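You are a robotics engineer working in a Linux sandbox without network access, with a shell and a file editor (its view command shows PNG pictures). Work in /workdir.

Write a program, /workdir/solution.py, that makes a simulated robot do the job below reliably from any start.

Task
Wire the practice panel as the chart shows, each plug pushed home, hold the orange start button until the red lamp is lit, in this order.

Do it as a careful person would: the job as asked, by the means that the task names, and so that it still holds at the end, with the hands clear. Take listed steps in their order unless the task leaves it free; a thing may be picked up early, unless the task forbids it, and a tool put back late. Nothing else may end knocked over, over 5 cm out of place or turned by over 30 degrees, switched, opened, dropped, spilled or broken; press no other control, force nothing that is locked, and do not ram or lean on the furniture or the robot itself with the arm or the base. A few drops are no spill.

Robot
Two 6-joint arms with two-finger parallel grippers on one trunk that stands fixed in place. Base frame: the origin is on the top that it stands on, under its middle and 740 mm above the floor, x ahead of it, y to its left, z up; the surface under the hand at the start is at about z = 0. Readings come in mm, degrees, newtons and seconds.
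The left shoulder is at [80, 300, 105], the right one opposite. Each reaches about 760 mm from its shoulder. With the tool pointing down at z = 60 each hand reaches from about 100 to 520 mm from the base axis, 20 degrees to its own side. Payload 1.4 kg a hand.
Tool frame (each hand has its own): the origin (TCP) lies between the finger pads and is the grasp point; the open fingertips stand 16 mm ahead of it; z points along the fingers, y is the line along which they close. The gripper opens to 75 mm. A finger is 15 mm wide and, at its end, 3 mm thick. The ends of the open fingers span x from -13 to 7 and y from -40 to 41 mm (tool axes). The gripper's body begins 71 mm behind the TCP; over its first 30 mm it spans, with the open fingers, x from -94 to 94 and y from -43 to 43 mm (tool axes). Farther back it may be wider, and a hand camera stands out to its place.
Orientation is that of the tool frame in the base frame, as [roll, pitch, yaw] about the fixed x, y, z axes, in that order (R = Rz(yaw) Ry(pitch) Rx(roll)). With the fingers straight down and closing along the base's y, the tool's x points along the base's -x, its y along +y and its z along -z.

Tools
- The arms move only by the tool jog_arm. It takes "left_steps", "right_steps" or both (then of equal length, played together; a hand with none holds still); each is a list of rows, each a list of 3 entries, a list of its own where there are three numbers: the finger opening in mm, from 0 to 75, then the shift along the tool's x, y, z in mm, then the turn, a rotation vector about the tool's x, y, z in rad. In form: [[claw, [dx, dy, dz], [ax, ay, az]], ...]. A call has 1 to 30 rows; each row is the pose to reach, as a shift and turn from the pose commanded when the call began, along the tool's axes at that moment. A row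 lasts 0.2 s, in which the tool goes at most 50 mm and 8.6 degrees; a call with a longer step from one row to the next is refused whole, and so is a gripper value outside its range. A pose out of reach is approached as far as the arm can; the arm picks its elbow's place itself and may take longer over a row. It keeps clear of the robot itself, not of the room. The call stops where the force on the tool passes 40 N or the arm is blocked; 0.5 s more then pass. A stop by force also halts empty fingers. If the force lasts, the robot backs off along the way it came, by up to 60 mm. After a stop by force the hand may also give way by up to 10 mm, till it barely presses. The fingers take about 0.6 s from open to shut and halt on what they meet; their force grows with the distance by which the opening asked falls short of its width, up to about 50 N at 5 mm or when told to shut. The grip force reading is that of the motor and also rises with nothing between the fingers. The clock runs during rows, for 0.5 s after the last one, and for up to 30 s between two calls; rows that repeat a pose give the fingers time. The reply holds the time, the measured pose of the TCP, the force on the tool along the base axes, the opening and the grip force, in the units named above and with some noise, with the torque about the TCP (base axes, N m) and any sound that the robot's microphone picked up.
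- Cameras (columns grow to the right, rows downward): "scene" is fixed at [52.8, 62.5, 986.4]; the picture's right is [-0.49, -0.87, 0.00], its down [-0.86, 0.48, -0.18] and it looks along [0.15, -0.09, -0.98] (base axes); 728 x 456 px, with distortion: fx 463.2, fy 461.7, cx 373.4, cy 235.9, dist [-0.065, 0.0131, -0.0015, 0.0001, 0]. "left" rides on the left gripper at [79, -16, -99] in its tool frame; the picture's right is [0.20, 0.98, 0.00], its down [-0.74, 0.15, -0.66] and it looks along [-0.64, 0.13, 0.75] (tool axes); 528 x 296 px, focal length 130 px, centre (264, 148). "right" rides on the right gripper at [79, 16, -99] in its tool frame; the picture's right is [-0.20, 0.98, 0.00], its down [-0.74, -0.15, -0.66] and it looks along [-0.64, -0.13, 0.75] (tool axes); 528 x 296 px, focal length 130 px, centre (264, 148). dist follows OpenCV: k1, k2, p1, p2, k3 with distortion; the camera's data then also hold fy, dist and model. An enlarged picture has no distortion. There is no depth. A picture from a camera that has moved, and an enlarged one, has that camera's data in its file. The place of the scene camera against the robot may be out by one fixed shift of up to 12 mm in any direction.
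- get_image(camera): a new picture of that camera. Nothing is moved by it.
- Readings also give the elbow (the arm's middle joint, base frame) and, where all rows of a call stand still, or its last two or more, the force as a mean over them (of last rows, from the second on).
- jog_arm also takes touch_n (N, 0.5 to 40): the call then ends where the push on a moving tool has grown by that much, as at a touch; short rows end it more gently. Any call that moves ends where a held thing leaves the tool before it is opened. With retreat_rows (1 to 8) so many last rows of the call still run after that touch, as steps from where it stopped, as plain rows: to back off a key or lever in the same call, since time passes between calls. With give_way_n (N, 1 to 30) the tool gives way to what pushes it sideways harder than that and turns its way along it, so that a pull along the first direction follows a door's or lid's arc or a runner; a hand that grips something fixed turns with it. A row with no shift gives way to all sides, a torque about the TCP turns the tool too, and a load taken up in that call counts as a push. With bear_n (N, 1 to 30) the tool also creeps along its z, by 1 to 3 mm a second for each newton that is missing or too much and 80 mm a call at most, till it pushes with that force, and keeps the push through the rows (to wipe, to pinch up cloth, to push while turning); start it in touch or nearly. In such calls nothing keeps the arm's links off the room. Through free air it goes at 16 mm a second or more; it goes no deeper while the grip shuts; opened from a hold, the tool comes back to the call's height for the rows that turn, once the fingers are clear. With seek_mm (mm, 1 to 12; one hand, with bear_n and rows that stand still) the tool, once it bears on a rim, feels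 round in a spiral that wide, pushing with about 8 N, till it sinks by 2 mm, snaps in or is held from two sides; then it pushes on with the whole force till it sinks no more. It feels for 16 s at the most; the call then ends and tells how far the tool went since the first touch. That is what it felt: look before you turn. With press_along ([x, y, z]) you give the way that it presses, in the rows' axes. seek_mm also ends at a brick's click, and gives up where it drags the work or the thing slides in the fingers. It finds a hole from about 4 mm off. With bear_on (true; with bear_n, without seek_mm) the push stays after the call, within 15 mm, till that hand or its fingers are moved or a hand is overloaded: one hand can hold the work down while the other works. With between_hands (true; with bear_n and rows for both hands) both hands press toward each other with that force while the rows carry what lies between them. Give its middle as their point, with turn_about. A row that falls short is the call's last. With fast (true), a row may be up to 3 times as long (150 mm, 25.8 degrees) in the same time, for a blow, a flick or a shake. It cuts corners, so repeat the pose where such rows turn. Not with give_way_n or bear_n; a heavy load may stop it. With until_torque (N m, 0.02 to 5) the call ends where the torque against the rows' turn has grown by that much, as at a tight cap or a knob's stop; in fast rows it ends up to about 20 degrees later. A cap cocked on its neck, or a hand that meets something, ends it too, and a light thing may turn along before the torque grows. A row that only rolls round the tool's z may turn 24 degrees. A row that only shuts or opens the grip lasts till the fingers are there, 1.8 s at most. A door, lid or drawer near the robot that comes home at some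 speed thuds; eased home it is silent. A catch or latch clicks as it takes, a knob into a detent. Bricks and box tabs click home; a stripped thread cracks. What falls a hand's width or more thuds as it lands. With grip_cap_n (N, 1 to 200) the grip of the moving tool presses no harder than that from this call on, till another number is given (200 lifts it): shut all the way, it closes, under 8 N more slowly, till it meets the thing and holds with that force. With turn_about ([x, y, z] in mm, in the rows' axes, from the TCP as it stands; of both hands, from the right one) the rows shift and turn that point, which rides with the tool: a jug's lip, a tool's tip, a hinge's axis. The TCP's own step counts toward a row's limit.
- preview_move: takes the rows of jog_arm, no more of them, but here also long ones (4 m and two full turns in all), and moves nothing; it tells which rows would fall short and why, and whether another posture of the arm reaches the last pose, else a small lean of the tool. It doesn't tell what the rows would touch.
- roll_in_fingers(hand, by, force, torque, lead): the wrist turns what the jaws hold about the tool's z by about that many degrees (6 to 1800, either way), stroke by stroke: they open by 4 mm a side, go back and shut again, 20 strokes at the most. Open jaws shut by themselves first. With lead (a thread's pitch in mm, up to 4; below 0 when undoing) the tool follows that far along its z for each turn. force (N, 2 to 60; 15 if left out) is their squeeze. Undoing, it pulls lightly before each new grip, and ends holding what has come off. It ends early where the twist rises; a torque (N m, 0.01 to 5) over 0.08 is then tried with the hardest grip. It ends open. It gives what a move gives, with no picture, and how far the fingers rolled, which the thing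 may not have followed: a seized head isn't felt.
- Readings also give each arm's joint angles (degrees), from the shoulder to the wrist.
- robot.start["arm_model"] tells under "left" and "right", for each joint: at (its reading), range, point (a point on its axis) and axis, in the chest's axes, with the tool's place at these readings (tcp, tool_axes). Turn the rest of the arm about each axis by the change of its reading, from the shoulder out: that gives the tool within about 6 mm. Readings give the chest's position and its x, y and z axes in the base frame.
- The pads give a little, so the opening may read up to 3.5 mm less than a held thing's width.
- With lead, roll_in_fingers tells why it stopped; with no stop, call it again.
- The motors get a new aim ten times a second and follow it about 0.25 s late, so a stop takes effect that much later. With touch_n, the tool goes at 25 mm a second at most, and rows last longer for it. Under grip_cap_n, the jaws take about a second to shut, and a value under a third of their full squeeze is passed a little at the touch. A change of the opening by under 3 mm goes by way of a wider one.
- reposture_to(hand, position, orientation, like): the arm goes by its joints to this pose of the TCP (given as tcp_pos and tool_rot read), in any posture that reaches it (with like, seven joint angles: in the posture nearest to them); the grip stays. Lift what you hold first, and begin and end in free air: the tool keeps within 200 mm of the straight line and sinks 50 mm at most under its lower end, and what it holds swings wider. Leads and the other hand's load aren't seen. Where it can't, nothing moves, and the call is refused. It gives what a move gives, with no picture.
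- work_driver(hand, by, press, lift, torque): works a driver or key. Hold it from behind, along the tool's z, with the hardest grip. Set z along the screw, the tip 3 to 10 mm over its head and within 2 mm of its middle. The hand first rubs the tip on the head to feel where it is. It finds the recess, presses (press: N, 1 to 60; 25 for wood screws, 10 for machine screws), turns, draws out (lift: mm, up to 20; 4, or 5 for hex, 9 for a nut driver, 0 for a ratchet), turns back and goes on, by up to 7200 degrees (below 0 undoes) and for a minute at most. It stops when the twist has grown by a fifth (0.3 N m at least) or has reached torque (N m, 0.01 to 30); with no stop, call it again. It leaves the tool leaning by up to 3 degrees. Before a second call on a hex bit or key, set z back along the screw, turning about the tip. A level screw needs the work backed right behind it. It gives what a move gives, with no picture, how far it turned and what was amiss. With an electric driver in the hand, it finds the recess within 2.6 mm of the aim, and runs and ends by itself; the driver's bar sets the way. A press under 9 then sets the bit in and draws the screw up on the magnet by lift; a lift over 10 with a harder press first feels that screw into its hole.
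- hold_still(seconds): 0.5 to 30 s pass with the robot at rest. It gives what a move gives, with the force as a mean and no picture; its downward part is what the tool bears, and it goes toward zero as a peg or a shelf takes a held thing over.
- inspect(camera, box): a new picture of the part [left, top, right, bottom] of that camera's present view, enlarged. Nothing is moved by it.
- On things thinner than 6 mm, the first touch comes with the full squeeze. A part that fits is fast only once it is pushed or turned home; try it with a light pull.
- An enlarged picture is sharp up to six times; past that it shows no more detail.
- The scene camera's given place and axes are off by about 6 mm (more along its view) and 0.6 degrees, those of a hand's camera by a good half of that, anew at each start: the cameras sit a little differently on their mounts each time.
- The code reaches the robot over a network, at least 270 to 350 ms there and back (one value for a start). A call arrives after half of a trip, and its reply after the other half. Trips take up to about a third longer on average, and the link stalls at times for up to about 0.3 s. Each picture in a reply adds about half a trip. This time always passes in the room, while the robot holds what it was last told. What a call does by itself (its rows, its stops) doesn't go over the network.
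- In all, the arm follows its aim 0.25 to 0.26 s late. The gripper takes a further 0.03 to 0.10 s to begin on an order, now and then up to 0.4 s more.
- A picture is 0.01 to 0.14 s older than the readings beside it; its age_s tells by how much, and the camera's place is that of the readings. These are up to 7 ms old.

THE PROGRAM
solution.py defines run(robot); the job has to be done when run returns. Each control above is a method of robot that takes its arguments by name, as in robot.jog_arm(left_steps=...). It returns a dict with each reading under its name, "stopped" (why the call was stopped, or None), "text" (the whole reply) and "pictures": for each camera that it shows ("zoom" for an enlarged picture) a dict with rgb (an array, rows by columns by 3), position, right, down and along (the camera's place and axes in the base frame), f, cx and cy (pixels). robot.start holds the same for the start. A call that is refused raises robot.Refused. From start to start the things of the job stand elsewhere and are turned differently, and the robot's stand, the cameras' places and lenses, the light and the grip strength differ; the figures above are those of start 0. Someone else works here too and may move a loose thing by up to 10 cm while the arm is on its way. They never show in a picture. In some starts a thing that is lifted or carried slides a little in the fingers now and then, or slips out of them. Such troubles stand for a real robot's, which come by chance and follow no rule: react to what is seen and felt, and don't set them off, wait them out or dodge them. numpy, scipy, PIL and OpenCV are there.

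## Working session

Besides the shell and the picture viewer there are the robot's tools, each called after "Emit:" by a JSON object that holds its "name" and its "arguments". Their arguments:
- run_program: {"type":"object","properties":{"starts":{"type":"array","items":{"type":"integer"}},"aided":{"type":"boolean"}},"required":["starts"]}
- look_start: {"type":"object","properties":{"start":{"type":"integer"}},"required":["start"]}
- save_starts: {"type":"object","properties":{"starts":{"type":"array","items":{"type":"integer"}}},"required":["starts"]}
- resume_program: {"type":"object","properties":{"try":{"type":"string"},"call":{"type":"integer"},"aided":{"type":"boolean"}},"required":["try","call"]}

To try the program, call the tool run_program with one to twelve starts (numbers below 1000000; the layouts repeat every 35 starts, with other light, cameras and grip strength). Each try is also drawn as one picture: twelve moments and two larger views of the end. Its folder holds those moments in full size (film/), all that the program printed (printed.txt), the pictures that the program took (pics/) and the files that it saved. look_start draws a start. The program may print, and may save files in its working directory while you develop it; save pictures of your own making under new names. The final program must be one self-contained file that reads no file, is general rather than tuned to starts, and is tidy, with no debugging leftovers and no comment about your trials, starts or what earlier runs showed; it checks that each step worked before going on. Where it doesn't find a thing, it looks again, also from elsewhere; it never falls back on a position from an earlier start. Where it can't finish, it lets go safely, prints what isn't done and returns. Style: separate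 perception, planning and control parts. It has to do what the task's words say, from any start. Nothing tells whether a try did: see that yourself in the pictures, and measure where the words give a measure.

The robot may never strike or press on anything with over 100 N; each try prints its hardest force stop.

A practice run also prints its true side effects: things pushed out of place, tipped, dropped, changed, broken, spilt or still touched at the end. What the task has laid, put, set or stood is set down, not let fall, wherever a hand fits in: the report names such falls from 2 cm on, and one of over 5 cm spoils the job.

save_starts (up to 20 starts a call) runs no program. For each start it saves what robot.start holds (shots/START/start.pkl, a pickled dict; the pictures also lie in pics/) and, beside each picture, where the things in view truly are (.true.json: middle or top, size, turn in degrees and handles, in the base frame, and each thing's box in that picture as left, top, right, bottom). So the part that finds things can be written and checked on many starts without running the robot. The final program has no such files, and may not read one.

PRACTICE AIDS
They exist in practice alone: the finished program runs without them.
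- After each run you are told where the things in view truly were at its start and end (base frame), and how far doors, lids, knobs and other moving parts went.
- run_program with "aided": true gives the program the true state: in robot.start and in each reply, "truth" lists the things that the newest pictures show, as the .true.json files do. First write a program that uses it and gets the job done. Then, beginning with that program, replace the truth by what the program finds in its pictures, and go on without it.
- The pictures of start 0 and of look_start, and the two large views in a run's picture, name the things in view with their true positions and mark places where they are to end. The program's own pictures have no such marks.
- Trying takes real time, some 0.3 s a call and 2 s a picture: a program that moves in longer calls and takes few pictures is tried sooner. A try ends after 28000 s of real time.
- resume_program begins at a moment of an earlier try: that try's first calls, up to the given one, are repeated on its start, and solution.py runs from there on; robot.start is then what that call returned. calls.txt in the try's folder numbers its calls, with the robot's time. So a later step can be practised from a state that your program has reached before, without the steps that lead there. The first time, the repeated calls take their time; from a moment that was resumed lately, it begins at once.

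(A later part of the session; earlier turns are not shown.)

```bash
cd /workdir && cut -c1-230 runs/024_start8/log.txt | head -150
```

```text
[27 70s] CAL left 4 [-0.3  0.4  0.3  2.2 -0.3  0.9  0.5 -0.4  0.   5.2  0.8 -0. ] [ 76.7 -14.1 -97.2]
[27 70s] CAL right 4 [-0.2  0.2  0.5  0.2  1.1 -1.3 -0.8 -0.8 -0.  -3.1 -1.4  0. ] [  80.8   15.  -100.3]
[29 70s] STEP green [[22, -244, 6, 180, -1], [21, -196, 6, -180, -1]] true [[20, -196, 6, -180, 0], [20, -244, 6, -180, 0]] -> ('right', 'right', 'RUN X1', [21, -196], 'cost 19.6 grasp 3.0 open 27 angle 75')
[31 78s]   lying [21, -196, 5, -180, -1] others 3 true [[20, -196, 6, -180, 0], [20, -244, 6, -180, 0]]
[34 84s]   lying [22, -197, 4, 180, -1] others 1 true [[20, -196, 6, -180, 0], [20, -244, 6, -180, 0]]
[37 91s]   press: lead [-0.4  0.1  4.4] at [  38.2 -197.4   16.9] F [2.7 0.8 6.2] T [-0.1, -0.06, 0.05]
[38 92s]   press: lead [-4.2 -0.3  9.2] at [  38.9 -197.5   16.1] F [-0.4  0.8  7.4] T [-0.09, -0.06, 0.03]
[39 94s]   grip ang 75.5 back 23.0 sunk -0.0 at [  38.9 -197.8   16.1]
[41 96s]   held ang 75.4 back 22.8 sunk 0.3 y-0.1 b0.83 p0.86 v1 gap 11.3
[43 101s]   no panel pivot
[47 111s]   press: lead [12.4  1.7  1.1] at [  89.2 -127.5   75.4] F [ 4.8  1.2 -0.3] T [0.02, -0.09, 0.07]
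[48 114s]   press: lead [12.9  0.8  3.1] at [  82.6 -126.7   77.2] F [3.5 1.2 0.3] T [-0.01, -0.11, 0.04]
[49 115s]   press: lead [11.9  2.5  3.2] at [  80.2 -126.7   77.5] F [4.6 1.8 0.4] T [-0.01, -0.06, 0.04]
[50 117s]   press: lead [ 0.6 -0.4 -0.7] at [  80.6 -126.9   77.8] F [3.8 2.1 1.3] T [-0.03, 0.06, 0.06]
[54 123s]   held ang 27.6 back 24.3 sunk 6.4 y0.0 b0.73 p0.84 v1 gap 11.0
[54 123s] pivoted [  93.3 -127.6  123.1] [[103, -126, 97, 179, 87], [20, -244, 6, -180, 0]]
[57 133s]   watch True eye [-135.5  200.1  136.1] side 0.84 holder az -137
[59 133s]   socket off [-0.3 -2.8 33.2] lean 2.0 ang 25.9 back 24.1 sunk 5.3 y0.1 b0.39 p0.80 v2 | err [-0.2 -0.1  0.6] truelean 2
[64 140s]   socket off [-2.3  0.3  3.7] lean 0.7 ang 26.2 back 24.0 sunk 5.4 y-0.0 b0.47 p0.75 v2 | err [-0.2  0.6  1.2] truelean 1
[69 146s]   socket off [-0.   0.4  3.5] lean 0.3 ang 25.6 back 24.1 sunk 5.2 y-0.0 b0.43 p0.64 v2 | err [0.1 0.3 1. ] truelean 1
[70 151s]   press: lead [3.4 3.7 7.7] at [-14.5 -83.3  98.5] F [ 0.5 -0.6  3.2] T [-0.01, 0.01, 0.04]
[72 151s]   socket off [-0.  -0.3 -6.6] lean 1.0 ang 26.3 back 24.0 sunk 5.5 y-0.0 b0.47 p0.40 v2 | err [ 0.4 -0.1  0.9] truelean 1
[73 156s]   ! ['heard: snap']
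[73 156s]   press: lead [24.9 26.6 30. ] at [-16.2 -84.1  87.2] F [ 0.7  0.2 14.6] T [0.02, -0.05, -0.01]
[74 159s]   press: lead [-0.1  0.1 -0. ] at [-14.2 -84.   88.6] F [-1.2 -0.1  0. ] T [-0.01, 0.03, -0.01]
[76 159s]   socket off [  0.9   0.9 -18.4] lean 0.3 ang 26.2 back 25.2 sunk 6.7 y-0.1 b0.74 p0.10 v1 | err [ 1.   0.8 -0.9] truelean 1
[80 165s]   rise -0.0
[80 165s]   rise 0.4
[80 165s] INSERTED RUN X1 True [[-8, -75, 63, -130, 90], [20, -244, 6, -180, 0]]
[84 177s] STEP green [[22, -244, 6, 180, -1]] true [[-8, -75, 63, -130, 90], [20, -244, 6, -180, 0]] -> ('right', 'right', 'START 14', [22, -244], 'cost 28.7 grasp 3.0 open 27 angle 75')
[86 184s]   lying [18, -245, 6, -180, -1] others 2 true [[-8, -75, 63, -130, 90], [20, -244, 6, -180, 0]]
[88 188s]   lying [19, -246, 6, -180, -2] others 0 true [[-8, -75, 63, -130, 90], [20, -244, 6, -180, 0]]
[90 192s]   press: lead [0.7 0.3 7.5] at [  36.5 -245.3   21.2] F [ 1.  -0.1  7.1] T [-0.09, 0.0, -0.02]
[91 194s]   press: lead [-2.8 -0.2 11.6] at [  37.9 -246.2   19.9] F [-0.6 -0.7  8.5] T [-0.12, -0.08, 0.03]
[92 196s]   grip ang 76.4 back 23.0 sunk 0.0 at [  37.9 -250.6   19.8]
[94 198s]   held ang 76.1 back 23.8 sunk 4.0 y0.0 b0.88 p0.59 v1 gap 11.3
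[96 203s]   no panel pivot
[100 213s]   press: lead [11.8  2.   2.2] at [  88.5 -127.2   76.5] F [4.9 0.  1. ] T [0.0, -0.05, -0.01]
[101 215s]   press: lead [13.6  1.1  3.7] at [  83.2 -126.4   77.8] F [ 4.2 -0.4  1. ] T [0.0, -0.12, 0.0]
[102 217s]   press: lead [11.8  2.9  3.4] at [  79.3 -126.4   77.7] F [4.9 0.6 0.7] T [-0.02, -0.01, 0.06]
[103 219s]   press: lead [ 1.2 -1.5 -1.9] at [  79.7 -126.6   76.8] F [2.2 0.7 0.5] T [0.0, 0.01, -0.01]
[107 224s]   held ang 27.6 back 27.0 sunk 6.5 y-0.0 b0.74 p0.74 v1 gap 11.1
[107 224s] pivoted [  92.8 -127.3  123.3] [[-8, -75, 63, -131, 90], [103, -126, 94, -180, 90]]
[110 235s]   watch True eye [-131.   200.6  140.9] side 0.76 holder az -127
[112 235s]   socket off [-1.1 -1.9 29.3] lean 1.4 ang 27.5 back 26.5 sunk 6.2 y-0.0 b0.56 p0.74 v2 | err [0.3 0.3 0.8] truelean 1
[116 241s]   socket off [-1.7  0.6  5.2] lean 0.8 ang 28.1 back 26.8 sunk 6.7 y-0.1 b0.43 p0.71 v2 | err [ 0.6 -0.2  0.7] truelean 1
[121 247s]   socket off [0.5 0.4 3. ] lean 1.0 ang 28.1 back 26.8 sunk 6.8 y-0.1 b0.49 p0.84 v2 | err [-0.1  0.5  0.5] truelean 1
[122 252s]   press: lead [2.3 3.9 6.5] at [-57.5 -36.3  98.7] F [0.9 0.7 3.2] T [-0.01, 0.03, 0.01]
[124 252s]   socket off [ 0.8  1.3 -9. ] lean 3.0 ang 24.4 back 27.3 sunk 5.7 y-0.0 b0.58 p0.14 v2 | err [0.3 0.1 0.5] truelean 1
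[125 258s]   ! ['heard: snap']
[125 258s]   press: lead [17.5 29.3 29.1] at [-58.1 -34.9  90.1] F [-0.4 -2.4 11.8] T [0.22, -0.16, -0.01]
[126 260s]   press: lead [1.2 1.7 0.5] at [-56.5 -34.   92.1] F [0.6 0.3 0.1] T [0.05, -0.07, -0.03]
[128 260s]   socket off [  1.1   1.6 -18.1] lean 0.6 ang 24.4 back 27.9 sunk 6.1 y-0.1 b0.65 p0.00 v1 | err [ 0.9  0.4 -0.6] truelean 2
[132 267s]   rise 0.1
[132 267s]   rise 0.3
[132 267s] INSERTED START 14 True [[-8, -75, 63, -130, 90], [-52, -25, 63, -120, 89]]
[136 279s] STEP blue [[-78, -234, 6, 172, -1], [-82, -281, 6, 176, -1]] true [[-79, -233, 6, 172, 0], [-83, -281, 6, 175, 0]] -> ('right', 'right', 'RUN X2', [-78, -234], 'cost 23.8 grasp 2.5 open 27 angle 67')
[138 287s]   lying [-81, -235, 6, 172, 0] others 1 true [[-79, -233, 6, 172, 0], [-83, -281, 6, 175, 0]]
[140 291s]   lying [-81, -235, 6, 172, 0] others 1 true [[-79, -233, 6, 172, 0], [-83, -281, 6, 175, 0]]
[142 296s]   press: lead [1.2 0.3 3.9] at [ -61.8 -236.2   18.4] F [4.8 0.3 6.3] T [-0.14, 0.0, 0.07]
[143 298s]   press: lead [-4.8  0.4  9.2] at [ -61.1 -237.4   18.1] F [2.8 0.3 8.7] T [-0.18, -0.04, 0.02]
[144 299s]   grip ang 66.2 back 23.0 sunk -0.0 at [ -61.4 -238.2   17.9]
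[146 302s]   held ang 66.1 back 23.3 sunk 1.1 y-0.0 b0.90 p0.88 v1 gap 11.1
[151 317s]   press: lead [ 0.5 -7.9  1.6] at [  36.3 -151.5   76. ] F [-0.9 -3.4 -0.9] T [0.0, 0.02, 0.02]
[152 319s]   press: lead [-1.9 -9.4  1.9] at [  35.3 -146.4   76. ] F [-0.8 -2.8 -0.2] T [-0.06, 0.05, 0.0]
[153 321s]   press: lead [ 0.5 -1.6  0. ] at [  34.3 -147.    76.7] F [-1.2 -2.3 -1.3] T [0.0, 0.01, -0.04]
[157 326s]   held ang 26.8 back 24.3 sunk 3.0 y-0.0 b0.75 p0.80 v1 gap 11.1
[157 326s] pivoted [  38.3 -158.7  124.6] [[41, -166, 98, 109, 88], [-83, -284, 6, -173, 0]]
[160 339s]   watch True eye [-149.   231.8  173.4] side 0.84 holder az -157
[162 339s]   socket off [-0.5 -1.8 31.6] lean 2.8 ang 29.6 back 24.6 sunk 4.8 y-0.1 b0.76 p0.84 v2 | err [0.4 0.1 0.1] truelean 3
[167 346s]   socket off [-0.1  0.1  5.4] lean 0.3 ang 29.5 back 24.7 sunk 4.8 y-0.1 b0.74 p0.74 v2 | err [-0.1  0.  -0.1] truelean 1
[168 350s]   press: lead [3.7 3.8 7.7] at [-61.8 -80.5 100.6] F [1.  0.9 2.6] T [-0.03, -0.05, -0.02]
[170 350s]   socket off [-0.1 -0.2 -4.7] lean 0.4 ang 29.8 back 24.6 sunk 4.8 y-0.1 b0.81 p0.45 v2 | err [ 0.1 -0.2  0.8] truelean 0
[171 356s]   ! ['heard: snap']
[171 356s]   press: lead [22.4 29.3 28.9] at [-63.2 -80.6  87.1] F [ 1.4  0.3 12.7] T [0.02, -0.13, 0.02]
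[172 358s]   press: lead [0.3 0.7 0.7] at [-61.  -80.2  88.8] F [ 0.9 -0.3 -1.8] T [0.01, -0.01, 0.0]
[174 358s]   socket off [  0.1   0.  -18.2] lean 0.3 ang 29.2 back 25.4 sunk 4.7 y-0.1 b0.82 p0.00 v1 | err [ 0.  -0.1 -0.7] truelean 0
[178 364s]   rise -0.9
[178 364s]   rise -0.4
[178 364s] INSERTED RUN X2 True [[-52, -75, 63, -152, 90], [-84, -261, 6, -125, 0]]
[182 376s] STEP yellow [[8, 259, 6, -157, -1], [26, 215, 6, -158, 0]] true [[7, 259, 6, -157, 0], [25, 215, 6, -157, 0]] -> ('left', 'left', 'FUSE 2', [26, 215], 'cost 21.7 grasp 2.6 open 27 angle 66')
[184 383s]   lying [21, 217, 7, -157, 1] others 3 true [[7, 259, 6, -157, 0], [25, 215, 6, -157, 0]]
[186 387s]   lying [21, 217, 8, -157, 1] others 2 true [[7, 259, 6, -157, 0], [25, 215, 6, -157, 0]]
[188 392s]   press: lead [ 0.4 -0.1  2.4] at [ 37.7 223.4  18.7] F [1.6 0.3 4.2] T [0.12, 0.03, -0.02]
[189 394s]   press: lead [-6.2 -1.5  7.8] at [ 38.4 225.3  18. ] F [-2.9 -0.5  4.7] T [0.07, 0.02, 0.01]
[190 396s]   grip ang 65.0 back 23.0 sunk -0.0 at [ 37.5 226.7  18.1]
[192 398s]   held ang 64.9 back 22.2 sunk 2.1 y-0.1 b0.81 p0.83 v1 gap 11.0
[194 403s]   no panel pivot
[197 412s]   press: lead [ 8.7 -3.   3.4] at [ 85.3 126.1  77.7] F [4.1 0.3 0. ] T [-0.02, -0.06, 0.0]
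[198 414s]   press: lead [11.1 -1.8  4.6] at [ 81.1 125.7  78.7] F [ 3.  -1.  -0.1] T [0.03, -0.08, -0.02]
[199 416s]   press: lead [ 0.5  0.9 -0.3] at [ 80.8 126.4  79.1] F [ 3.3 -1.1 -0.8] T [-0.01, 0.01, 0.04]
[203 421s]   held ang 27.5 back 23.9 sunk 3.6 y-0.0 b0.81 p0.80 v1 gap 11.3
[203 421s] pivoted [ 93.3 127.4 127. ] [[16, 260, 6, 142, 0], [103, 124, 101, -180, 87]]
[206 431s]   watch True eye [-135.7 -206.3  138. ] side 0.83 holder az 137
[208 431s]   socket off [ 1.3 -0.4 32.4] lean 3.1 ang 31.2 back 23.9 sunk 5.0 y-0.0 b0.69 p0.80 v2 | err [ 0.2 -0.5  0.8] truelean 3
[212 437s]   socket off [-1.1 -0.8  6.2] lean 0.7 ang 31.8 back 23.8 sunk 5.2 y-0.1 b0.70 p0.52 v2 | err [-0.1 -0.1  0.7] truelean 0
[215 440s]   socket off [-0.6 -0.9  3.7] lean 0.7 ang 30.9 back 23.8 sunk 4.8 y-0.1 b0.55 p0.71 v2 | err [0.1 0.  1.2] truelean 0
[220 446s]   socket off [-0.6  1.   2. ] lean 0.5 ang 31.1 back 23.8 sunk 4.9 y-0.0 b0.58 p0.57 v2 | err [-0.6 -0.2  0.5] truelean 0
[225 452s]   socket off [0.9 1.2 4.2] lean 1.0 ang 32.0 back 23.8 sunk 5.3 y-0.0 b0.68 p0.67 v2 | err [ 0.1 -0.2  0.7] truelean 0
[230 458s]   socket off [ 0.5 -0.9  3.7] lean 0.1 ang 30.9 back 23.7 sunk 4.7 y-0.1 b0.61 p0.52 v2 | err [-0.6  0.1  1.2] truelean 0
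[231 463s]   press: lead [ 3.1 -4.2  7.3] at [-55.5  84.6  96.9] F [ 0.4 -0.7  3.3] T [0.0, 0.08, 0.0]
[233 463s]   socket off [-0.  -0.1 -7.5] lean 0.2 ang 30.5 back 23.9 sunk 4.7 y-0.1 b0.59 p0.38 v2 | err [-0.1 -0.   1. ] truelean 0
[234 469s]   ! ['heard: snap']
[234 469s]   press: lead [ 24. -32.  30.] at [-57.9  84.6  85.9] F [-0.4  1.2 12.4] T [-0.13, -0.06, -0.01]
[235 472s]   press: lead [ 0.3 -0.2  0.1] at [-54.1  84.8  87.9] F [ 0.5  0.  -1. ] T [-0.08, -0.03, 0.02]
[237 472s]   socket off [ -1.3   0.9 -17.9] lean 3.1 ang 33.6 back 24.0 sunk 5.3 y-0.2 b0.72 p0.10 v2 | err [-0.2  0.1 -0.4] truelean 1
[241 477s]   rise -0.7
[241 477s]   rise -0.4
[241 477s] INSERTED FUSE 2 True [[16, 249, 6, 132, 0], [-48, 76, 63, 129, 90]]
[245 489s] STEP yellow [[16, 249, 6, 131, 0]] true [[16, 249, 6, 132, 0], [-48, 76, 63, 129, 90]] -> ('left', 'left', 'START 13', [16, 249], 'cost 34.8 grasp 3.5 open 27 angle 82')
[247 498s]   lying [13, 252, 8, 132, 0] others 2 true [[16, 249, 6, 132, 0], [-48, 76, 63, 129, 90]]
[249 501s]   lying [13, 254, 9, 133, -1] others 0 true [[16, 249, 6, 132, 0], [-48, 76, 63, 129, 90]]
[251 506s]   press: lead [ 0.2 -0.1  0.7] at [ 23.1 242.5  17.1] F [ 1.2 -1.4  3.1] T [0.0, 0.06, -0.02]
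[252 508s]   press: lead [-1.5  1.6  3. ] at [ 23.6 240.5  16.9] F [-3.6  1.3  2.9] T [-0.03, -0.05, 0.01]
[253 510s]   grip ang 83.8 back 23.0 sunk 0.0 at [ 24.3 241.3  16.7]
[255 512s]   held ang 83.7 back 22.1 sunk 0.1 y-0.0 b0.80 p0.82 v1 gap 11.2
[257 518s]   no panel pivot
[260 527s]   press: lead [ 9.  -2.5  3.3] at [ 85.  126.7  77.7] F [ 3.7 -0.9  0.3] T [0.02, -0.1, 0.0]
[261 529s]   press: lead [11.8 -0.8  4.7] at [ 80.8 126.6  79.2] F [ 4.  -2.   0.5] T [0.03, -0.07, 0.02]
[262 531s]   press: lead [1.  0.1 0.3] at [ 80.7 127.1  80.4] F [ 3.6 -2.1  0.2] T [0.0, 0.08, -0.05]
[266 537s]   held ang 32.7 back 23.9 sunk 3.5 y0.0 b0.84 p0.75 v1 gap 11.3
[266 537s] pivoted [ 92.7 128.2 127. ] [[103, 125, 102, 137, 83], [-48, 76, 63, 129, 90]]
[269 548s]   watch True eye [-212.6 -108.3  153. ] side 0.75 holder az 97
[271 548s]   socket off [ 1.   4.5 34.6] lean 8.0 ang 40.7 back 23.3 sunk 6.2 y-0.3 b0.53 p0.71 v2 | err [-0.3 -0.1 -0.1] truelean 8
[274 552s]   socket off [-1.9 -1.3  4.8] lean 0.6 ang 40.5 back 23.2 sunk 6.3 y-0.3 b0.53 p0.57 v2 | err [-0.6 -0.4  0.3] truelean 1
[279 558s]   socket off [ 0.5 -0.2  4.6] lean 0.5 ang 40.6 back 23.7 sunk 6.3 y-0.2 b0.34 p0.57 v2 | err [-0.3 -0.3  0.1] truelean 1
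[280 564s]   press: lead [ 2.4 -6.2  9.9] at [ -8.5 -11.8  96.2] F [0.4 0.  4.4] T [0.0, 0.06, 0.0]
[282 564s]   socket off [ 0.  -0.2 -5.8] lean 1.1 ang 40.1 back 23.1 sunk 6.0 y-0.2 b0.65 p0.43 v2 | err [-0.5 -0.   0.6] truelean 1
[283 570s]   ! ['heard: snap']
[283 570s]   press: lead [ 20.4 -38.4  42.4] at [-10.5 -10.6  83.5] F [ 0.7  2.  12.2] T [-0.17, 0.03, -0.04]
[284 573s]   press: lead [-0.6 -1.3  0.7] at [ -8.  -11.9  86.5] F [ 1.2 -0.4  0.9] T [-0.03, 0.01, -0.02]
[286 573s]   socket off [ -0.1  -0.  -18.3] lean 0.5 ang 40.4 back 23.8 sunk 5.9 y-0.2 b0.73 p0.05 v1 | err [ 0.1  0.  -0.8] truelean 1
[290 578s]   rise -0.2
[290 578s]   rise -0.9
[290 578s] INSERTED START 13 True [[-8, -25, 63, 46, 90], [-48, 76, 63, 129, 90]]
[294 591s] STEP red [[-4, 321, 6, -171, -1], [-12, 368, 6, -169, -2]] true [[-13, 368, 6, -169, 0], [-4, 321, 6, -169, 0]] -> ('left', 'left', '+24 V', [-4, 321], 'cost 29.7 grasp 2.6 open 27 angle 67')
[296 598s]   lying [-8, 323, 6, -169, 1] others 1 true [[-13, 368, 6, -169, 0], [-4, 321, 6, -169, 0]]
[298 601s]   lying [-8, 325, 7, -169, 0] others 1 true [[-13, 368, 6, -169, 0], [-4, 321, 6, -169, 0]]
[300 606s]   press: lead [0.9 0.1 4.4] at [ 10.3 328.8  19.3] F [2.7 0.  6.8] T [0.09, 0.01, -0.1]
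[301 608s]   press: lead [-4.7 -0.9 10.4] at [ 11.2 328.4  18.7] F [3.7 1.4 9. ] T [0.11, 0.09, -0.06]
[302 610s]   grip ang 65.7 back 23.0 sunk 0.0 at [ 10.6 329.7  18.7]
[304 612s]   held ang 65.7 back 23.5 sunk 1.2 y0.0 b0.94 p0.92 v1 gap 11.2
[309 627s]   press: lead [1.3 7.7 1.1] at [ 22.8 151.3  74.4] F [-1.7  4.  -1.2] T [0.04, -0.01, 0.02]
[310 629s]   press: lead [-1.3  9.5  0.9] at [ 21.3 146.2  75. ] F [-1.5  2.4 -0.7] T [0.1, 0.04, -0.01]
[311 630s]   press: lead [0.7 0.9 0.2] at [ 20.3 146.5  74.6] F [-0.7  3.6 -1.2] T [-0.07, -0.01, 0.0]
[315 636s]   held ang 27.4 back 24.3 sunk 3.7 y0.0 b0.68 p0.65 v1 gap 11.3
[315 636s] pivoted [ 25.1 157.1 124.5] [[-18, 374, 6, 139, 0], [29, 166, 98, -107, 89]]
[318 650s]   watch True eye [ -58.4 -239.9  137.1] side 0.78 holder az 146
[320 650s]   socket off [-2.4  2.  30.2] lean 3.2 ang 30.3 back 24.4 sunk 5.2 y0.1 b0.58 p0.84 v2 | err [ 0.4 -0.2  0.6] truelean 2
[323 653s]   socket off [ 0.4 -0.6  5.7] lean 0.5 ang 29.6 back 24.6 sunk 4.9 y0.1 b0.74 p0.76 v2 | err [ 0.4 -0.4  0.2] truelean 1
```

View /workdir/runs/024_start8/film.png

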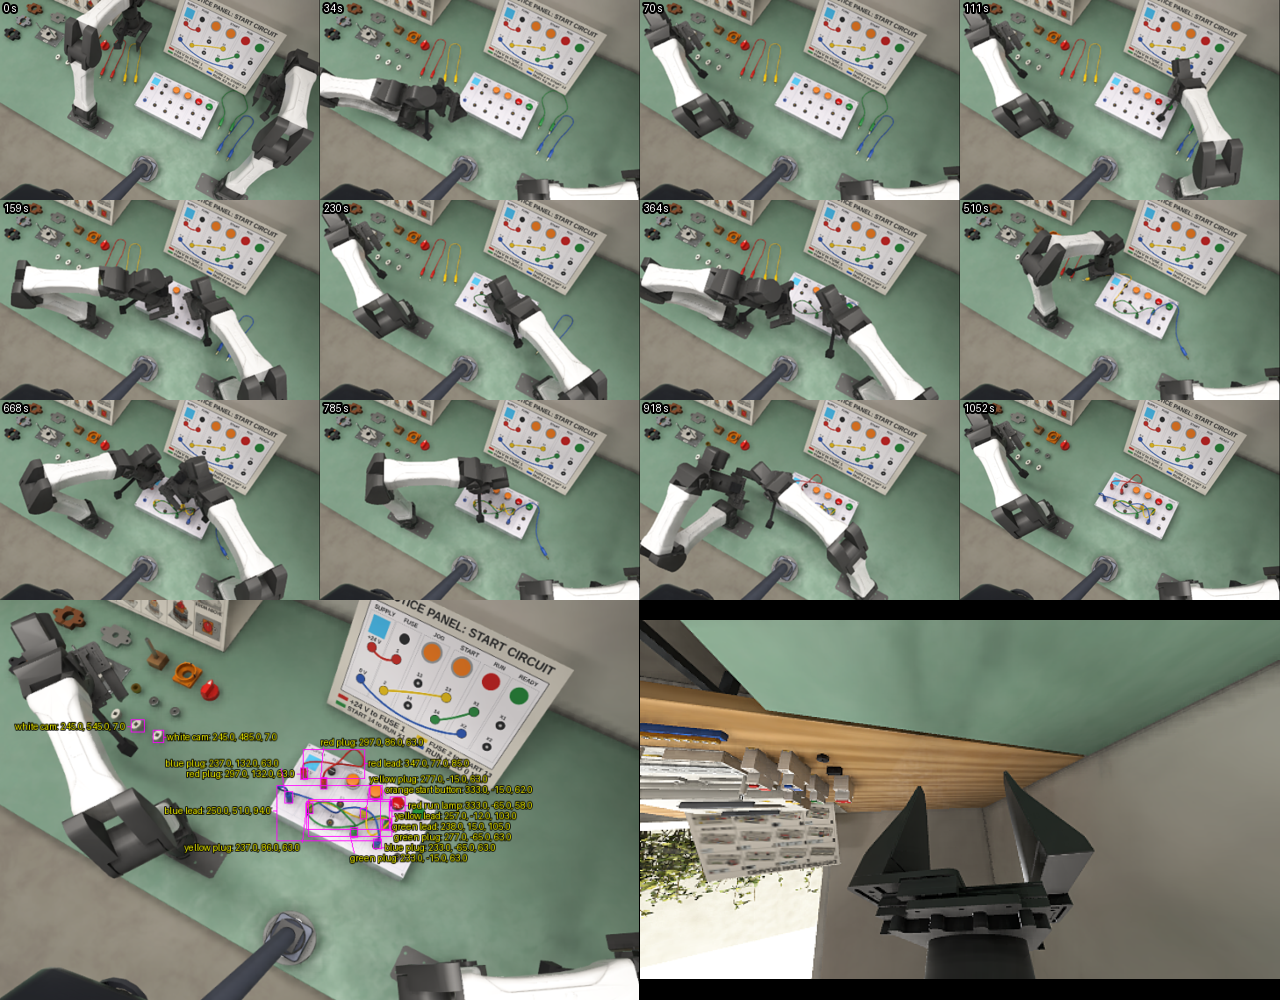

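```bash
cd /workdir && cat > dev/lg.sh <<'E'
#!/bin/bash
# lg.sh RUN [from to] : compact log
f=/workdir/runs/$1/log.txt
if [ -z "$2" ]; then grep -v -E "press:|socket off|  lying|  grip|  held|no panel pivot|snap|pivoted" $f | sed 's/ true \[\[.*->/ ->/; s/ True \[\[.*//' | cut -c1-170
else awk -v a=$2 -v b=$3 '{n=substr($1,2)+0} n>=a&&n<=b' $f | cut -c1-190; fi
E
chmod +x dev/lg.sh; dev/lg.sh 024_start34
```

```text
[29 70s] CAL left 4 [-0.1  0.3  0.3  0.6  1.5  2.2  0.4 -0.4  0.  -9.2 -3.8  0.5] [ 73.1 -17.8 -97.2]
[29 70s] CAL right 4 [ 0.9  0.3  0.1  0.3  0.4  0.5 -0.4 -0.6  0.1 -2.8 -8.2  0. ] [[76.95231353022493, 19.575157704921953, -100.52277031314387], [80.00777571388645, 18.8
[31 70s] STEP green [[-89, -189, 6, 150, 0], [-113, -230, 6, 150, 0]] -> ('right', 'right', 'RUN X1', [-89, -189], 'cost 20.6 grasp 2.5 open 27 angle 66')
[56 131s]   watch True eye [-134.6  198.3  140.5] side 0.83 holder az -138
[82 168s]   rise -0.1
[82 168s]   rise 0.3
[82 168s] INSERTED RUN X1
[86 180s] STEP green [[-111, -217, 6, -151, 0]] -> ('right', 'right', 'START 14', [-111, -217], 'cost 27.0 grasp 3.8 open 27 angle 82')
[110 239s]   watch True eye [-136.1  197.8  143.3] side 0.77 holder az -128
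[133 273s]   rise -0.0
[133 273s]   rise 0.4
[133 273s] INSERTED START 14
[137 285s] STEP blue [[83, -273, 6, 169, -2], [77, -326, 6, 174, -2]] -> ('right', 'right', 'RUN X2', [77, -326], 'cost 34.5 grasp 4.0 open 27 angle 84')
[162 342s]   watch True eye [-133.   197.5  140.5] side 0.83 holder az -139
[179 368s]   rise -0.9
[179 368s]   rise -0.1
[179 368s] INSERTED RUN X2
[183 380s] STEP yellow [[-136, 168, 6, 178, 0], [-135, 217, 6, 178, 0]] -> ('left', 'left', 'FUSE 2', [-135, 217], 'cost 20.5 grasp 2.4 open 27 angle 66')
[208 442s]   watch True eye [-137.8 -200.4  140.8] side 0.83 holder az 138
[231 474s]   rise -1.3
[231 474s]   rise -0.5
[231 474s] INSERTED FUSE 2
[235 486s] STEP yellow [[-114, 154, 6, 174, 0]] -> ('left', 'left', 'START 13', [-114, 154], 'cost 33.8 grasp 10.9 open 27 angle 114')
[275 579s]   watch True eye [-200.  -142.2  141.6] side 0.71 holder az 99
[298 613s]   rise -0.6
[298 613s]   rise -0.3
[298 613s] INSERTED START 13
[302 625s] STEP red [[-50, 343, 6, 178, -1], [-51, 295, 6, 177, 0]] -> ('left', 'left', '+24 V', [-51, 295], 'cost 27.6 grasp 2.4 open 27 angle 66')
[327 686s]   watch True eye [-157.1 -231.5  174.8] side 0.84 holder az 158
[344 711s]   rise -0.6
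[344 711s]   rise 0.0
[344 711s] INSERTED +24 V
[348 723s] STEP red [[-47, 344, 6, 122, 1]] -> ('left', 'left', 'FUSE 1', [-47, 344], 'cost 36.6 grasp 2.5 open 27 angle 65')
[373 786s]   watch True eye [  -8.6 -271.2  194.5] side 0.76 holder az -151
[399 820s]   rise -1.0
[399 820s]   rise -0.7
[399 820s] INSERTED FUSE 1
[403 832s] STEP blue [[76, -232, 6, -98, 0]] -> ('right', 'right', '0 V', [76, -232], 'cost 45.5 grasp 4.1 open 27 angle 90')
[429 897s]   ! ['the right forearm leant on something, up to 6 N']
[430 897s]   watch True eye [-105.1  220.2  143.8] side 0.83 holder az -165
[435 903s]   ! ['right hand out of reach, approached as far as the arm can: row 1 (row 1: the arm would mee']
[438 906s]   ! ['right hand out of reach, approached as far as the arm can: row 1 (row 1: the arm would mee']
[439 907s]   ! ['right hand out of reach, approached as far as the arm can: row 1 (row 1: the arm would mee']
[440 908s]   ! ['right hand out of reach, approached as far as the arm can: row 1 (row 1: the arm would mee']
[443 911s]   ! ['right hand out of reach, approached as far as the arm can: row 1 (row 1: the arm would mee']
[444 912s]   ! ['right hand out of reach, approached as far as the arm can: row 1 (row 1: the arm would mee']
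[445 913s]   ! ['right hand out of reach, approached as far as the arm can: row 1 (row 1: the arm would mee']
[448 915s]   ! ['right hand out of reach, approached as far as the arm can: row 1 (row 1: the arm would mee']
[449 916s]   ! ['right hand out of reach, approached as far as the arm can: row 1 (row 1: the arm would mee']
[450 917s]   ! ['right hand out of reach, approached as far as the arm can: row 1 (row 1: the arm would mee']
[453 920s]   ! ['right hand out of reach, approached as far as the arm can: row 1 (row 1: the arm would mee']
[454 921s]   ! ['right hand out of reach, approached as far as the arm can: row 1 (row 1: the arm would mee']
[455 922s]   ! ['right hand out of reach, approached as far as the arm can: row 1 (row 1: the arm would mee']
[458 924s]   ! ['right hand out of reach, approached as far as the arm can: row 1 (row 1: the arm would mee']
[459 925s]   ! ['right hand out of reach, approached as far as the arm can: row 1 (row 1: the arm would mee']
[460 926s]   ! ['right hand out of reach, approached as far as the arm can: row 1 (row 1: the arm would mee']
[463 929s]   ! ['right hand out of reach, approached as far as the arm can: row 1 (row 1: the arm would mee']
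[464 930s]   ! ['right hand out of reach, approached as far as the arm can: row 1 (row 1: the arm would mee']
[465 931s]   ! ['right hand out of reach, approached as far as the arm can: row 1 (row 1: the arm would mee']
[466 932s]   ! ['right hand out of reach, approached as far as the arm can: row 2 (row 2: the arm would mee']
[472 940s]   ! ['the right forearm leant on something, up to 4 N']
[473 942s]   ! ['the right forearm leant on something, up to 5 N']
[474 944s]   ! ['right hand out of reach, approached as far as the arm can: row 4 (row 4: the arm would mee', 'the right forearm leant on something, up to 4 N']
[477 946s]   ! ['the right forearm leant on something, up to 6 N']
[478 948s]   ! ['right hand out of reach, approached as far as the arm can: row 2 (row 2: the arm would mee', 'the right forearm leant on something, up to 6 N']
[479 949s]   ! ['right hand out of reach, approached as far as the arm can: row 1 (row 1: the arm would mee']
[482 951s]   ! ['right hand out of reach, approached as far as the arm can: row 1 (row 1: the arm would mee', 'the right forearm leant on something, up to 6 N']
[483 952s]   ! ['right hand out of reach, approached as far as the arm can: row 1 (row 1: the arm would mee', 'the right forearm leant on something, up to 5 N']
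[484 953s]   ! ['right hand out of reach, approached as far as the arm can: row 1 (row 1: the arm would mee']
[487 956s]   ! ['right hand out of reach, approached as far as the arm can: row 1 (row 1: the arm would mee']
[488 957s]   ! ['right hand out of reach, approached as far as the arm can: row 1 (row 1: the arm would mee']
[489 958s]   ! ['right hand out of reach, approached as far as the arm can: row 1 (row 1: the arm would mee']
[492 960s]   ! ['right hand out of reach, approached as far as the arm can: row 1 (row 1: the arm would mee']
[493 961s]   ! ['right hand out of reach, approached as far as the arm can: row 1 (row 1: the arm would mee']
[494 962s]   ! ['right hand out of reach, approached as far as the arm can: row 1 (row 1: the arm would mee']
[497 965s]   ! ['right hand out of reach, approached as far as the arm can: row 1 (row 1: the arm would mee']
[498 966s]   ! ['right hand out of reach, approached as far as the arm can: row 1 (row 1: the arm would mee']
[499 967s]   ! ['right hand out of reach, approached as far as the arm can: row 1 (row 1: the arm would mee']
[502 969s]   ! ['right hand out of reach, approached as far as the arm can: row 1 (row 1: the arm would mee']
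[503 970s]   ! ['right hand out of reach, approached as far as the arm can: row 1 (row 1: the arm would mee']
[504 971s]   ! ['right hand out of reach, approached as far as the arm can: row 1 (row 1: the arm would mee']
[505 972s]   ! ['right hand out of reach, approached as far as the arm can: row 2 (row 2: the arm would mee']
[512 982s]   ! ['the right forearm leant on something, up to 4 N']
[513 983s]   ! ['the right forearm leant on something, up to 4 N']
[516 987s]   ! ['the right forearm leant on something, up to 5 N']
[517 988s]   ! ['the right forearm leant on something, up to 5 N']
[521 993s]   ! ['the right forearm leant on something, up to 4 N']
[526 999s]   ! ['the right forearm leant on something, up to 5 N']
[527 1000s]   ! ['the right forearm leant on something, up to 6 N']
[528 1002s]   ! ['right hand out of reach, approached as far as the arm can: row 1 (row 1: the arm would mee', 'the right forearm leant on something, up to 4 N']
[531 1004s]   ! ['the right forearm leant on something, up to 7 N']
[532 1006s]   ! ['right hand out of reach, approached as far as the arm can: row 1 (row 1: the arm would mee', 'the right forearm leant on something, up to 5 N']
[533 1007s]   ! ['right hand out of reach, approached as far as the arm can: row 1 (row 1: the arm would mee', 'the right forearm leant on something, up to 5 N']
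[536 1009s]   ! ['right hand out of reach, approached as far as the arm can: row 1 (row 1: the arm would mee', 'the right forearm leant on something, up to 5 N']
[537 1010s]   ! ['right hand out of reach, approached as far as the arm can: row 1 (row 1: the arm would mee', 'the right forearm leant on something, up to 5 N']
[538 1011s]   ! ['right hand out of reach, approached as far as the arm can: row 1 (row 1: the arm would mee', 'the right forearm leant on something, up to 5 N']
[541 1014s]   ! ['right hand out of reach, approached as far as the arm can: row 1 (row 1: the arm would mee', 'the right forearm leant on something, up to 5 N']
[542 1014s]   ! ['right hand out of reach, approached as far as the arm can: row 1 (row 1: the arm would mee', 'the right forearm leant on something, up to 5 N']
[543 1016s]   ! ['right hand out of reach, approached as far as the arm can: row 1 (row 1: the arm would mee', 'the right forearm leant on something, up to 5 N']
[544 1017s]   ! ['right hand out of reach, approached as far as the arm can: row 2 (row 2: the arm would mee', 'the right forearm leant on something, up to 5 N']
[547 1020s]   ! ['the right forearm leant on something, up to 5 N']
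[547 1020s] PLUG_IN FAILED
[550 1034s]   (raise) the right arm fell short
[554 1047s]   watch True eye [-102.7  216.   143.1] side 0.83 holder az -164
[557 1050s]   ! ['right hand out of reach, approached as far as the arm can: row 4 (row 4: the arm would mee']
[558 1052s]   ! ['right hand out of reach, approached as far as the arm can: row 1 (row 1: the arm would mee']
[559 1052s]   ! ['right hand out of reach, approached as far as the arm can: row 1 (row 1: the arm would mee']
[562 1055s]   ! ['right hand out of reach, approached as far as the arm can: row 1 (row 1: the arm would mee']
[563 1056s]   ! ['right hand out of reach, approached as far as the arm can: row 1 (row 1: the arm would mee']
[564 1057s]   ! ['right hand out of reach, approached as far as the arm can: row 1 (row 1: the arm would mee']
[567 1059s]   ! ['right hand out of reach, approached as far as the arm can: row 1 (row 1: the arm would mee']
[568 1060s]   ! ['right hand out of reach, approached as far as the arm can: row 1 (row 1: the arm would mee']
[569 1062s]   ! ['right hand out of reach, approached as far as the arm can: row 1 (row 1: the arm would mee']
[572 1064s]   ! ['right hand out of reach, approached as far as the arm can: row 1 (row 1: the arm would mee']
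[573 1065s]   ! ['right hand out of reach, approached as far as the arm can: row 1 (row 1: the arm would mee']
[574 1066s]   ! ['right hand out of reach, approached as far as the arm can: row 1 (row 1: the arm would mee']
[577 1069s]   ! ['right hand out of reach, approached as far as the arm can: row 1 (row 1: the arm would mee']
[578 1070s]   ! ['right hand out of reach, approached as far as the arm can: row 1 (row 1: the arm would mee']
[579 1071s]   ! ['right hand out of reach, approached as far as the arm can: row 1 (row 1: the arm would mee']
[582 1073s]   ! ['right hand out of reach, approached as far as the arm can: row 1 (row 1: the arm would mee']
[583 1074s]   ! ['right hand out of reach, approached as far as the arm can: row 1 (row 1: the arm would mee']
[584 1075s]   ! ['right hand out of reach, approached as far as the arm can: row 1 (row 1: the arm would mee']
[587 1078s]   ! ['right hand out of reach, approached as far as the arm can: row 1 (row 1: the arm would mee']
[588 1079s]   ! ['right hand out of reach, approached as far as the arm can: row 1 (row 1: the arm would mee']
[589 1080s]   ! ['right hand out of reach, approached as far as the arm can: row 1 (row 1: the arm would mee']
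[590 1081s]   ! ['right hand out of reach, approached as far as the arm can: row 2 (row 2: the arm would mee']
[596 1089s]   ! ['right hand out of reach, approached as far as the arm can: row 8 (row 8: the arm would mee']
[597 1091s]   ! ['the right forearm leant on something, up to 5 N']
[598 1092s]   ! ['right hand out of reach, approached as far as the arm can: row 2 (row 2: the arm would mee']
[602 1096s]   ! ['right hand out of reach, approached as far as the arm can: row 3 (row 3: the arm would mee']
[603 1098s]   ! ['right hand out of reach, approached as far as the arm can: row 2 (row 2: the arm would mee']
[606 1100s]   ! ['right hand out of reach, approached as far as the arm can: row 2 (row 2: the arm would mee']
[607 1102s]   ! ['right hand out of reach, approached as far as the arm can: row 2 (row 2: the arm would mee']
[608 1103s]   ! ['right hand out of reach, approached as far as the arm can: row 3 (row 3: the arm would mee']
[611 1106s]   ! ['right hand out of reach, approached as far as the arm can: row 2 (row 2: the arm would mee']
[612 1107s]   ! ['right hand out of reach, approached as far as the arm can: row 3 (row 3: the arm would mee']
[613 1108s]   ! ['right hand out of reach, approached as far as the arm can: row 3 (row 3: the arm would mee']
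[616 1111s]   ! ['right hand out of reach, approached as far as the arm can: row 2 (row 2: the arm would mee']
[617 1112s]   ! ['right hand out of reach, approached as far as the arm can: row 2 (row 2: the arm would mee']
[618 1113s]   ! ['right hand out of reach, approached as far as the arm can: row 2 (row 2: the arm would mee']
[621 1116s]   ! ['right hand out of reach, approached as far as the arm can: row 3 (row 3: the arm would mee']
[622 1118s]   ! ['right hand out of reach, approached as far as the arm can: row 3 (row 3: the arm would mee']
[623 1119s]   ! ['right hand out of reach, approached as far as the arm can: row 3 (row 3: the arm would mee']
[626 1122s]   ! ['right hand out of reach, approached as far as the arm can: row 2 (row 2: the arm would mee']
[627 1123s]   ! ['right hand out of reach, approached as far as the arm can: row 2 (row 2: the arm would mee']
[628 1124s]   ! ['right hand out of reach, approached as far as the arm can: row 2 (row 2: the arm would mee']
[629 1125s]   ! ['right hand out of reach, approached as far as the arm can: row 2 (row 2: the arm would mee']
[636 1135s]   ! ['the right forearm leant on something, up to 4 N']
[637 1136s]   ! ['right hand out of reach, approached as far as the arm can: row 2 (row 2: the arm would mee', 'the right forearm leant on something, up to 5 N']
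[640 1139s]   ! ['right hand out of reach, approached as far as the arm can: row 2 (row 2: the arm would mee', 'the right forearm leant on something, up to 4 N']
[641 1140s]   ! ['right hand out of reach, approached as far as the arm can: row 1 (row 1: the arm would mee']
[642 1141s]   ! ['right hand out of reach, approached as far as the arm can: row 1 (row 1: the arm would mee']
[645 1143s]   ! ['right hand out of reach, approached as far as the arm can: row 1 (row 1: the arm would mee']
[646 1144s]   ! ['right hand out of reach, approached as far as the arm can: row 1 (row 1: the arm would mee']
[647 1145s]   ! ['right hand out of reach, approached as far as the arm can: row 1 (row 1: the arm would mee']
[650 1148s]   ! ['right hand out of reach, approached as far as the arm can: row 1 (row 1: the arm would mee']
[651 1149s]   ! ['right hand out of reach, approached as far as the arm can: row 1 (row 1: the arm would mee']
[652 1150s]   ! ['right hand out of reach, approached as far as the arm can: row 1 (row 1: the arm would mee']
[655 1152s]   ! ['right hand out of reach, approached as far as the arm can: row 1 (row 1: the arm would mee']
[656 1153s]   ! ['right hand out of reach, approached as far as the arm can: row 1 (row 1: the arm would mee']
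[657 1154s]   ! ['right hand out of reach, approached as far as the arm can: row 1 (row 1: the arm would mee']
[660 1157s]   ! ['right hand out of reach, approached as far as the arm can: row 1 (row 1: the arm would mee']
[661 1158s]   ! ['right hand out of reach, approached as far as the arm can: row 1 (row 1: the arm would mee']
[662 1159s]   ! ['right hand out of reach, approached as far as the arm can: row 1 (row 1: the arm would mee']
[665 1161s]   ! ['right hand out of reach, approached as far as the arm can: row 1 (row 1: the arm would mee']
[666 1162s]   ! ['right hand out of reach, approached as far as the arm can: row 1 (row 1: the arm would mee']
[667 1164s]   ! ['right hand out of reach, approached as far as the arm can: row 1 (row 1: the arm would mee']
[668 1165s]   ! ['right hand out of reach, approached as far as the arm can: row 2 (row 2: the arm would mee']
[671 1169s] PLUG_IN FAILED
[671 1169s]   (raise) the blue plug does not go into socket 0 V
[674 1184s]   (raise) the right arm fell short
[675 1190s]   (raise) the right arm cannot reach its goal
[677 1199s]   ! ['right hand out of reach, approached as far as the arm can: row 25 (row 25: the arm would m']
[680 1201s] STEP blue [[5, -113, 58, 138, -1]] -> ('right', 'right', '0 V', [5, -113], 'cost 28.9 grasp 4.8 open 27 angle 83')
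[704 1258s]   watch True eye [-102.5  214.   142.1] side 0.85 holder az -167
[707 1262s]   ! ['right hand out of reach, approached as far as the arm can: row 3 (row 3: the arm would mee']
[708 1263s]   ! ['right hand out of reach, approached as far as the arm can: row 1 (row 1: the arm would mee']
[709 1264s]   ! ['right hand out of reach, approached as far as the arm can: row 1 (row 1: the arm would mee']
[712 1266s]   ! ['right hand out of reach, approached as far as the arm can: row 1 (row 1: the arm would mee']
[713 1267s]   ! ['right hand out of reach, approached as far as the arm can: row 1 (row 1: the arm would mee']
[714 1268s]   ! ['right hand out of reach, approached as far as the arm can: row 1 (row 1: the arm would mee']
[717 1271s]   ! ['right hand out of reach, approached as far as the arm can: row 1 (row 1: the arm would mee']
[718 1272s]   ! ['right hand out of reach, approached as far as the arm can: row 1 (row 1: the arm would mee']
[719 1273s]   ! ['right hand out of reach, approached as far as the arm can: row 1 (row 1: the arm would mee']
[722 1276s]   ! ['right hand out of reach, approached as far as the arm can: row 1 (row 1: the arm would mee']
[723 1277s]   ! ['right hand out of reach, approached as far as the arm can: row 1 (row 1: the arm would mee']
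[724 1278s]   ! ['right hand out of reach, approached as far as the arm can: row 1 (row 1: the arm would mee']
[727 1280s]   ! ['right hand out of reach, approached as far as the arm can: row 1 (row 1: the arm would mee']
[728 1282s]   ! ['right hand out of reach, approached as far as the arm can: row 1 (row 1: the arm would mee']
[729 1282s]   ! ['right hand out of reach, approached as far as the arm can: row 1 (row 1: the arm would mee']
[732 1285s]   ! ['right hand out of reach, approached as far as the arm can: row 1 (row 1: the arm would mee']
[733 1286s]   ! ['right hand out of reach, approached as far as the arm can: row 1 (row 1: the arm would mee']
[734 1287s]   ! ['right hand out of reach, approached as far as the arm can: row 1 (row 1: the arm would mee']
[737 1289s]   ! ['right hand out of reach, approached as far as the arm can: row 1 (row 1: the arm would mee']
[738 1290s]   ! ['right hand out of reach, approached as far as the arm can: row 1 (row 1: the arm would mee']
[739 1292s]   ! ['right hand out of reach, approached as far as the arm can: row 1 (row 1: the arm would mee']
[740 1293s]   ! ['right hand out of reach, approached as far as the arm can: row 2 (row 2: the arm would mee']
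[746 1300s]   ! ['right hand out of reach, approached as far as the arm can: row 6 (row 6: the arm would mee']
[747 1302s]   ! ['right hand out of reach, approached as far as the arm can: row 2 (row 2: the arm would mee']
[748 1302s]   ! ['right hand out of reach, approached as far as the arm can: row 1 (row 1: the arm would mee']
[751 1305s]   ! ['right hand out of reach, approached as far as the arm can: row 1 (row 1: the arm would mee']
[752 1306s]   ! ['right hand out of reach, approached as far as the arm can: row 1 (row 1: the arm would mee']
[753 1307s]   ! ['right hand out of reach, approached as far as the arm can: row 1 (row 1: the arm would mee']
[756 1309s]   ! ['right hand out of reach, approached as far as the arm can: row 1 (row 1: the arm would mee']
[757 1310s]   ! ['right hand out of reach, approached as far as the arm can: row 1 (row 1: the arm would mee']
[758 1312s]   ! ['right hand out of reach, approached as far as the arm can: row 1 (row 1: the arm would mee']
[761 1314s]   ! ['right hand out of reach, approached as far as the arm can: row 1 (row 1: the arm would mee']
[762 1315s]   ! ['right hand out of reach, approached as far as the arm can: row 1 (row 1: the arm would mee']
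[763 1316s]   ! ['right hand out of reach, approached as far as the arm can: row 1 (row 1: the arm would mee']
[766 1319s]   ! ['right hand out of reach, approached as far as the arm can: row 1 (row 1: the arm would mee']
[767 1320s]   ! ['right hand out of reach, approached as far as the arm can: row 1 (row 1: the arm would mee']
[768 1321s]   ! ['right hand out of reach, approached as far as the arm can: row 1 (row 1: the arm would mee']
[771 1324s]   ! ['right hand out of reach, approached as far as the arm can: row 1 (row 1: the arm would mee']
[772 1325s]   ! ['right hand out of reach, approached as far as the arm can: row 1 (row 1: the arm would mee']
[773 1326s]   ! ['right hand out of reach, approached as far as the arm can: row 1 (row 1: the arm would mee']
[776 1328s]   ! ['right hand out of reach, approached as far as the arm can: row 1 (row 1: the arm would mee']
[777 1329s]   ! ['right hand out of reach, approached as far as the arm can: row 1 (row 1: the arm would mee']
[778 1330s]   ! ['right hand out of reach, approached as far as the arm can: row 1 (row 1: the arm would mee']
[779 1332s]   ! ['right hand out of reach, approached as far as the arm can: row 2 (row 2: the arm would mee']
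[785 1339s]   ! ['right hand out of reach, approached as far as the arm can: row 6 (row 6: the arm would mee']
[787 1342s]   ! ['right hand out of reach, approached as far as the arm can: row 1 (row 1: the arm would mee']
[790 1345s]   ! ['right hand out of reach, approached as far as the arm can: row 1 (row 1: the arm would mee']
[791 1346s]   ! ['right hand out of reach, approached as far as the arm can: row 1 (row 1: the arm would mee']
[792 1347s]   ! ['right hand out of reach, approached as far as the arm can: row 1 (row 1: the arm would mee']
[795 1349s]   ! ['right hand out of reach, approached as far as the arm can: row 1 (row 1: the arm would mee']
[796 1350s]   ! ['right hand out of reach, approached as far as the arm can: row 1 (row 1: the arm would mee']
[797 1351s]   ! ['right hand out of reach, approached as far as the arm can: row 1 (row 1: the arm would mee']
[800 1354s]   ! ['right hand out of reach, approached as far as the arm can: row 1 (row 1: the arm would mee']
[801 1354s]   ! ['right hand out of reach, approached as far as the arm can: row 1 (row 1: the arm would mee']
[802 1356s]   ! ['right hand out of reach, approached as far as the arm can: row 1 (row 1: the arm would mee']
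[805 1358s]   ! ['right hand out of reach, approached as far as the arm can: row 1 (row 1: the arm would mee']
[806 1359s]   ! ['right hand out of reach, approached as far as the arm can: row 1 (row 1: the arm would mee']
[807 1360s]   ! ['right hand out of reach, approached as far as the arm can: row 1 (row 1: the arm would mee']
[810 1363s]   ! ['right hand out of reach, approached as far as the arm can: row 1 (row 1: the arm would mee']
[811 1364s]   ! ['right hand out of reach, approached as far as the arm can: row 1 (row 1: the arm would mee']
[812 1365s]   ! ['right hand out of reach, approached as far as the arm can: row 1 (row 1: the arm would mee']
[815 1367s]   ! ['right hand out of reach, approached as far as the arm can: row 1 (row 1: the arm would mee']
[816 1368s]   ! ['right hand out of reach, approached as far as the arm can: row 1 (row 1: the arm would mee']
[817 1369s]   ! ['right hand out of reach, approached as far as the arm can: row 1 (row 1: the arm would mee']
[818 1371s]   ! ['right hand out of reach, approached as far as the arm can: row 2 (row 2: the arm would mee']
[821 1375s] PLUG_IN FAILED
[824 1389s]   ! ["left hand out of reach, approached as far as the arm can: row 13 (row 13: the arm can't ta"]
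[826 1392s]   watch True eye [-207.1  105.7  151.5] side 0.81 holder az -111
[850 1430s]   rise 0.4
[850 1430s]   rise -0.5
[850 1430s] INSERTED 0 V
[860 1460s]   ! ['heard: click']
[862 1463s] LAMP [1.6, 1.75, 1.62] [0.85, 0.13, 0.12] True
[866 1476s] cpu 128.7 wall 2601.9
```

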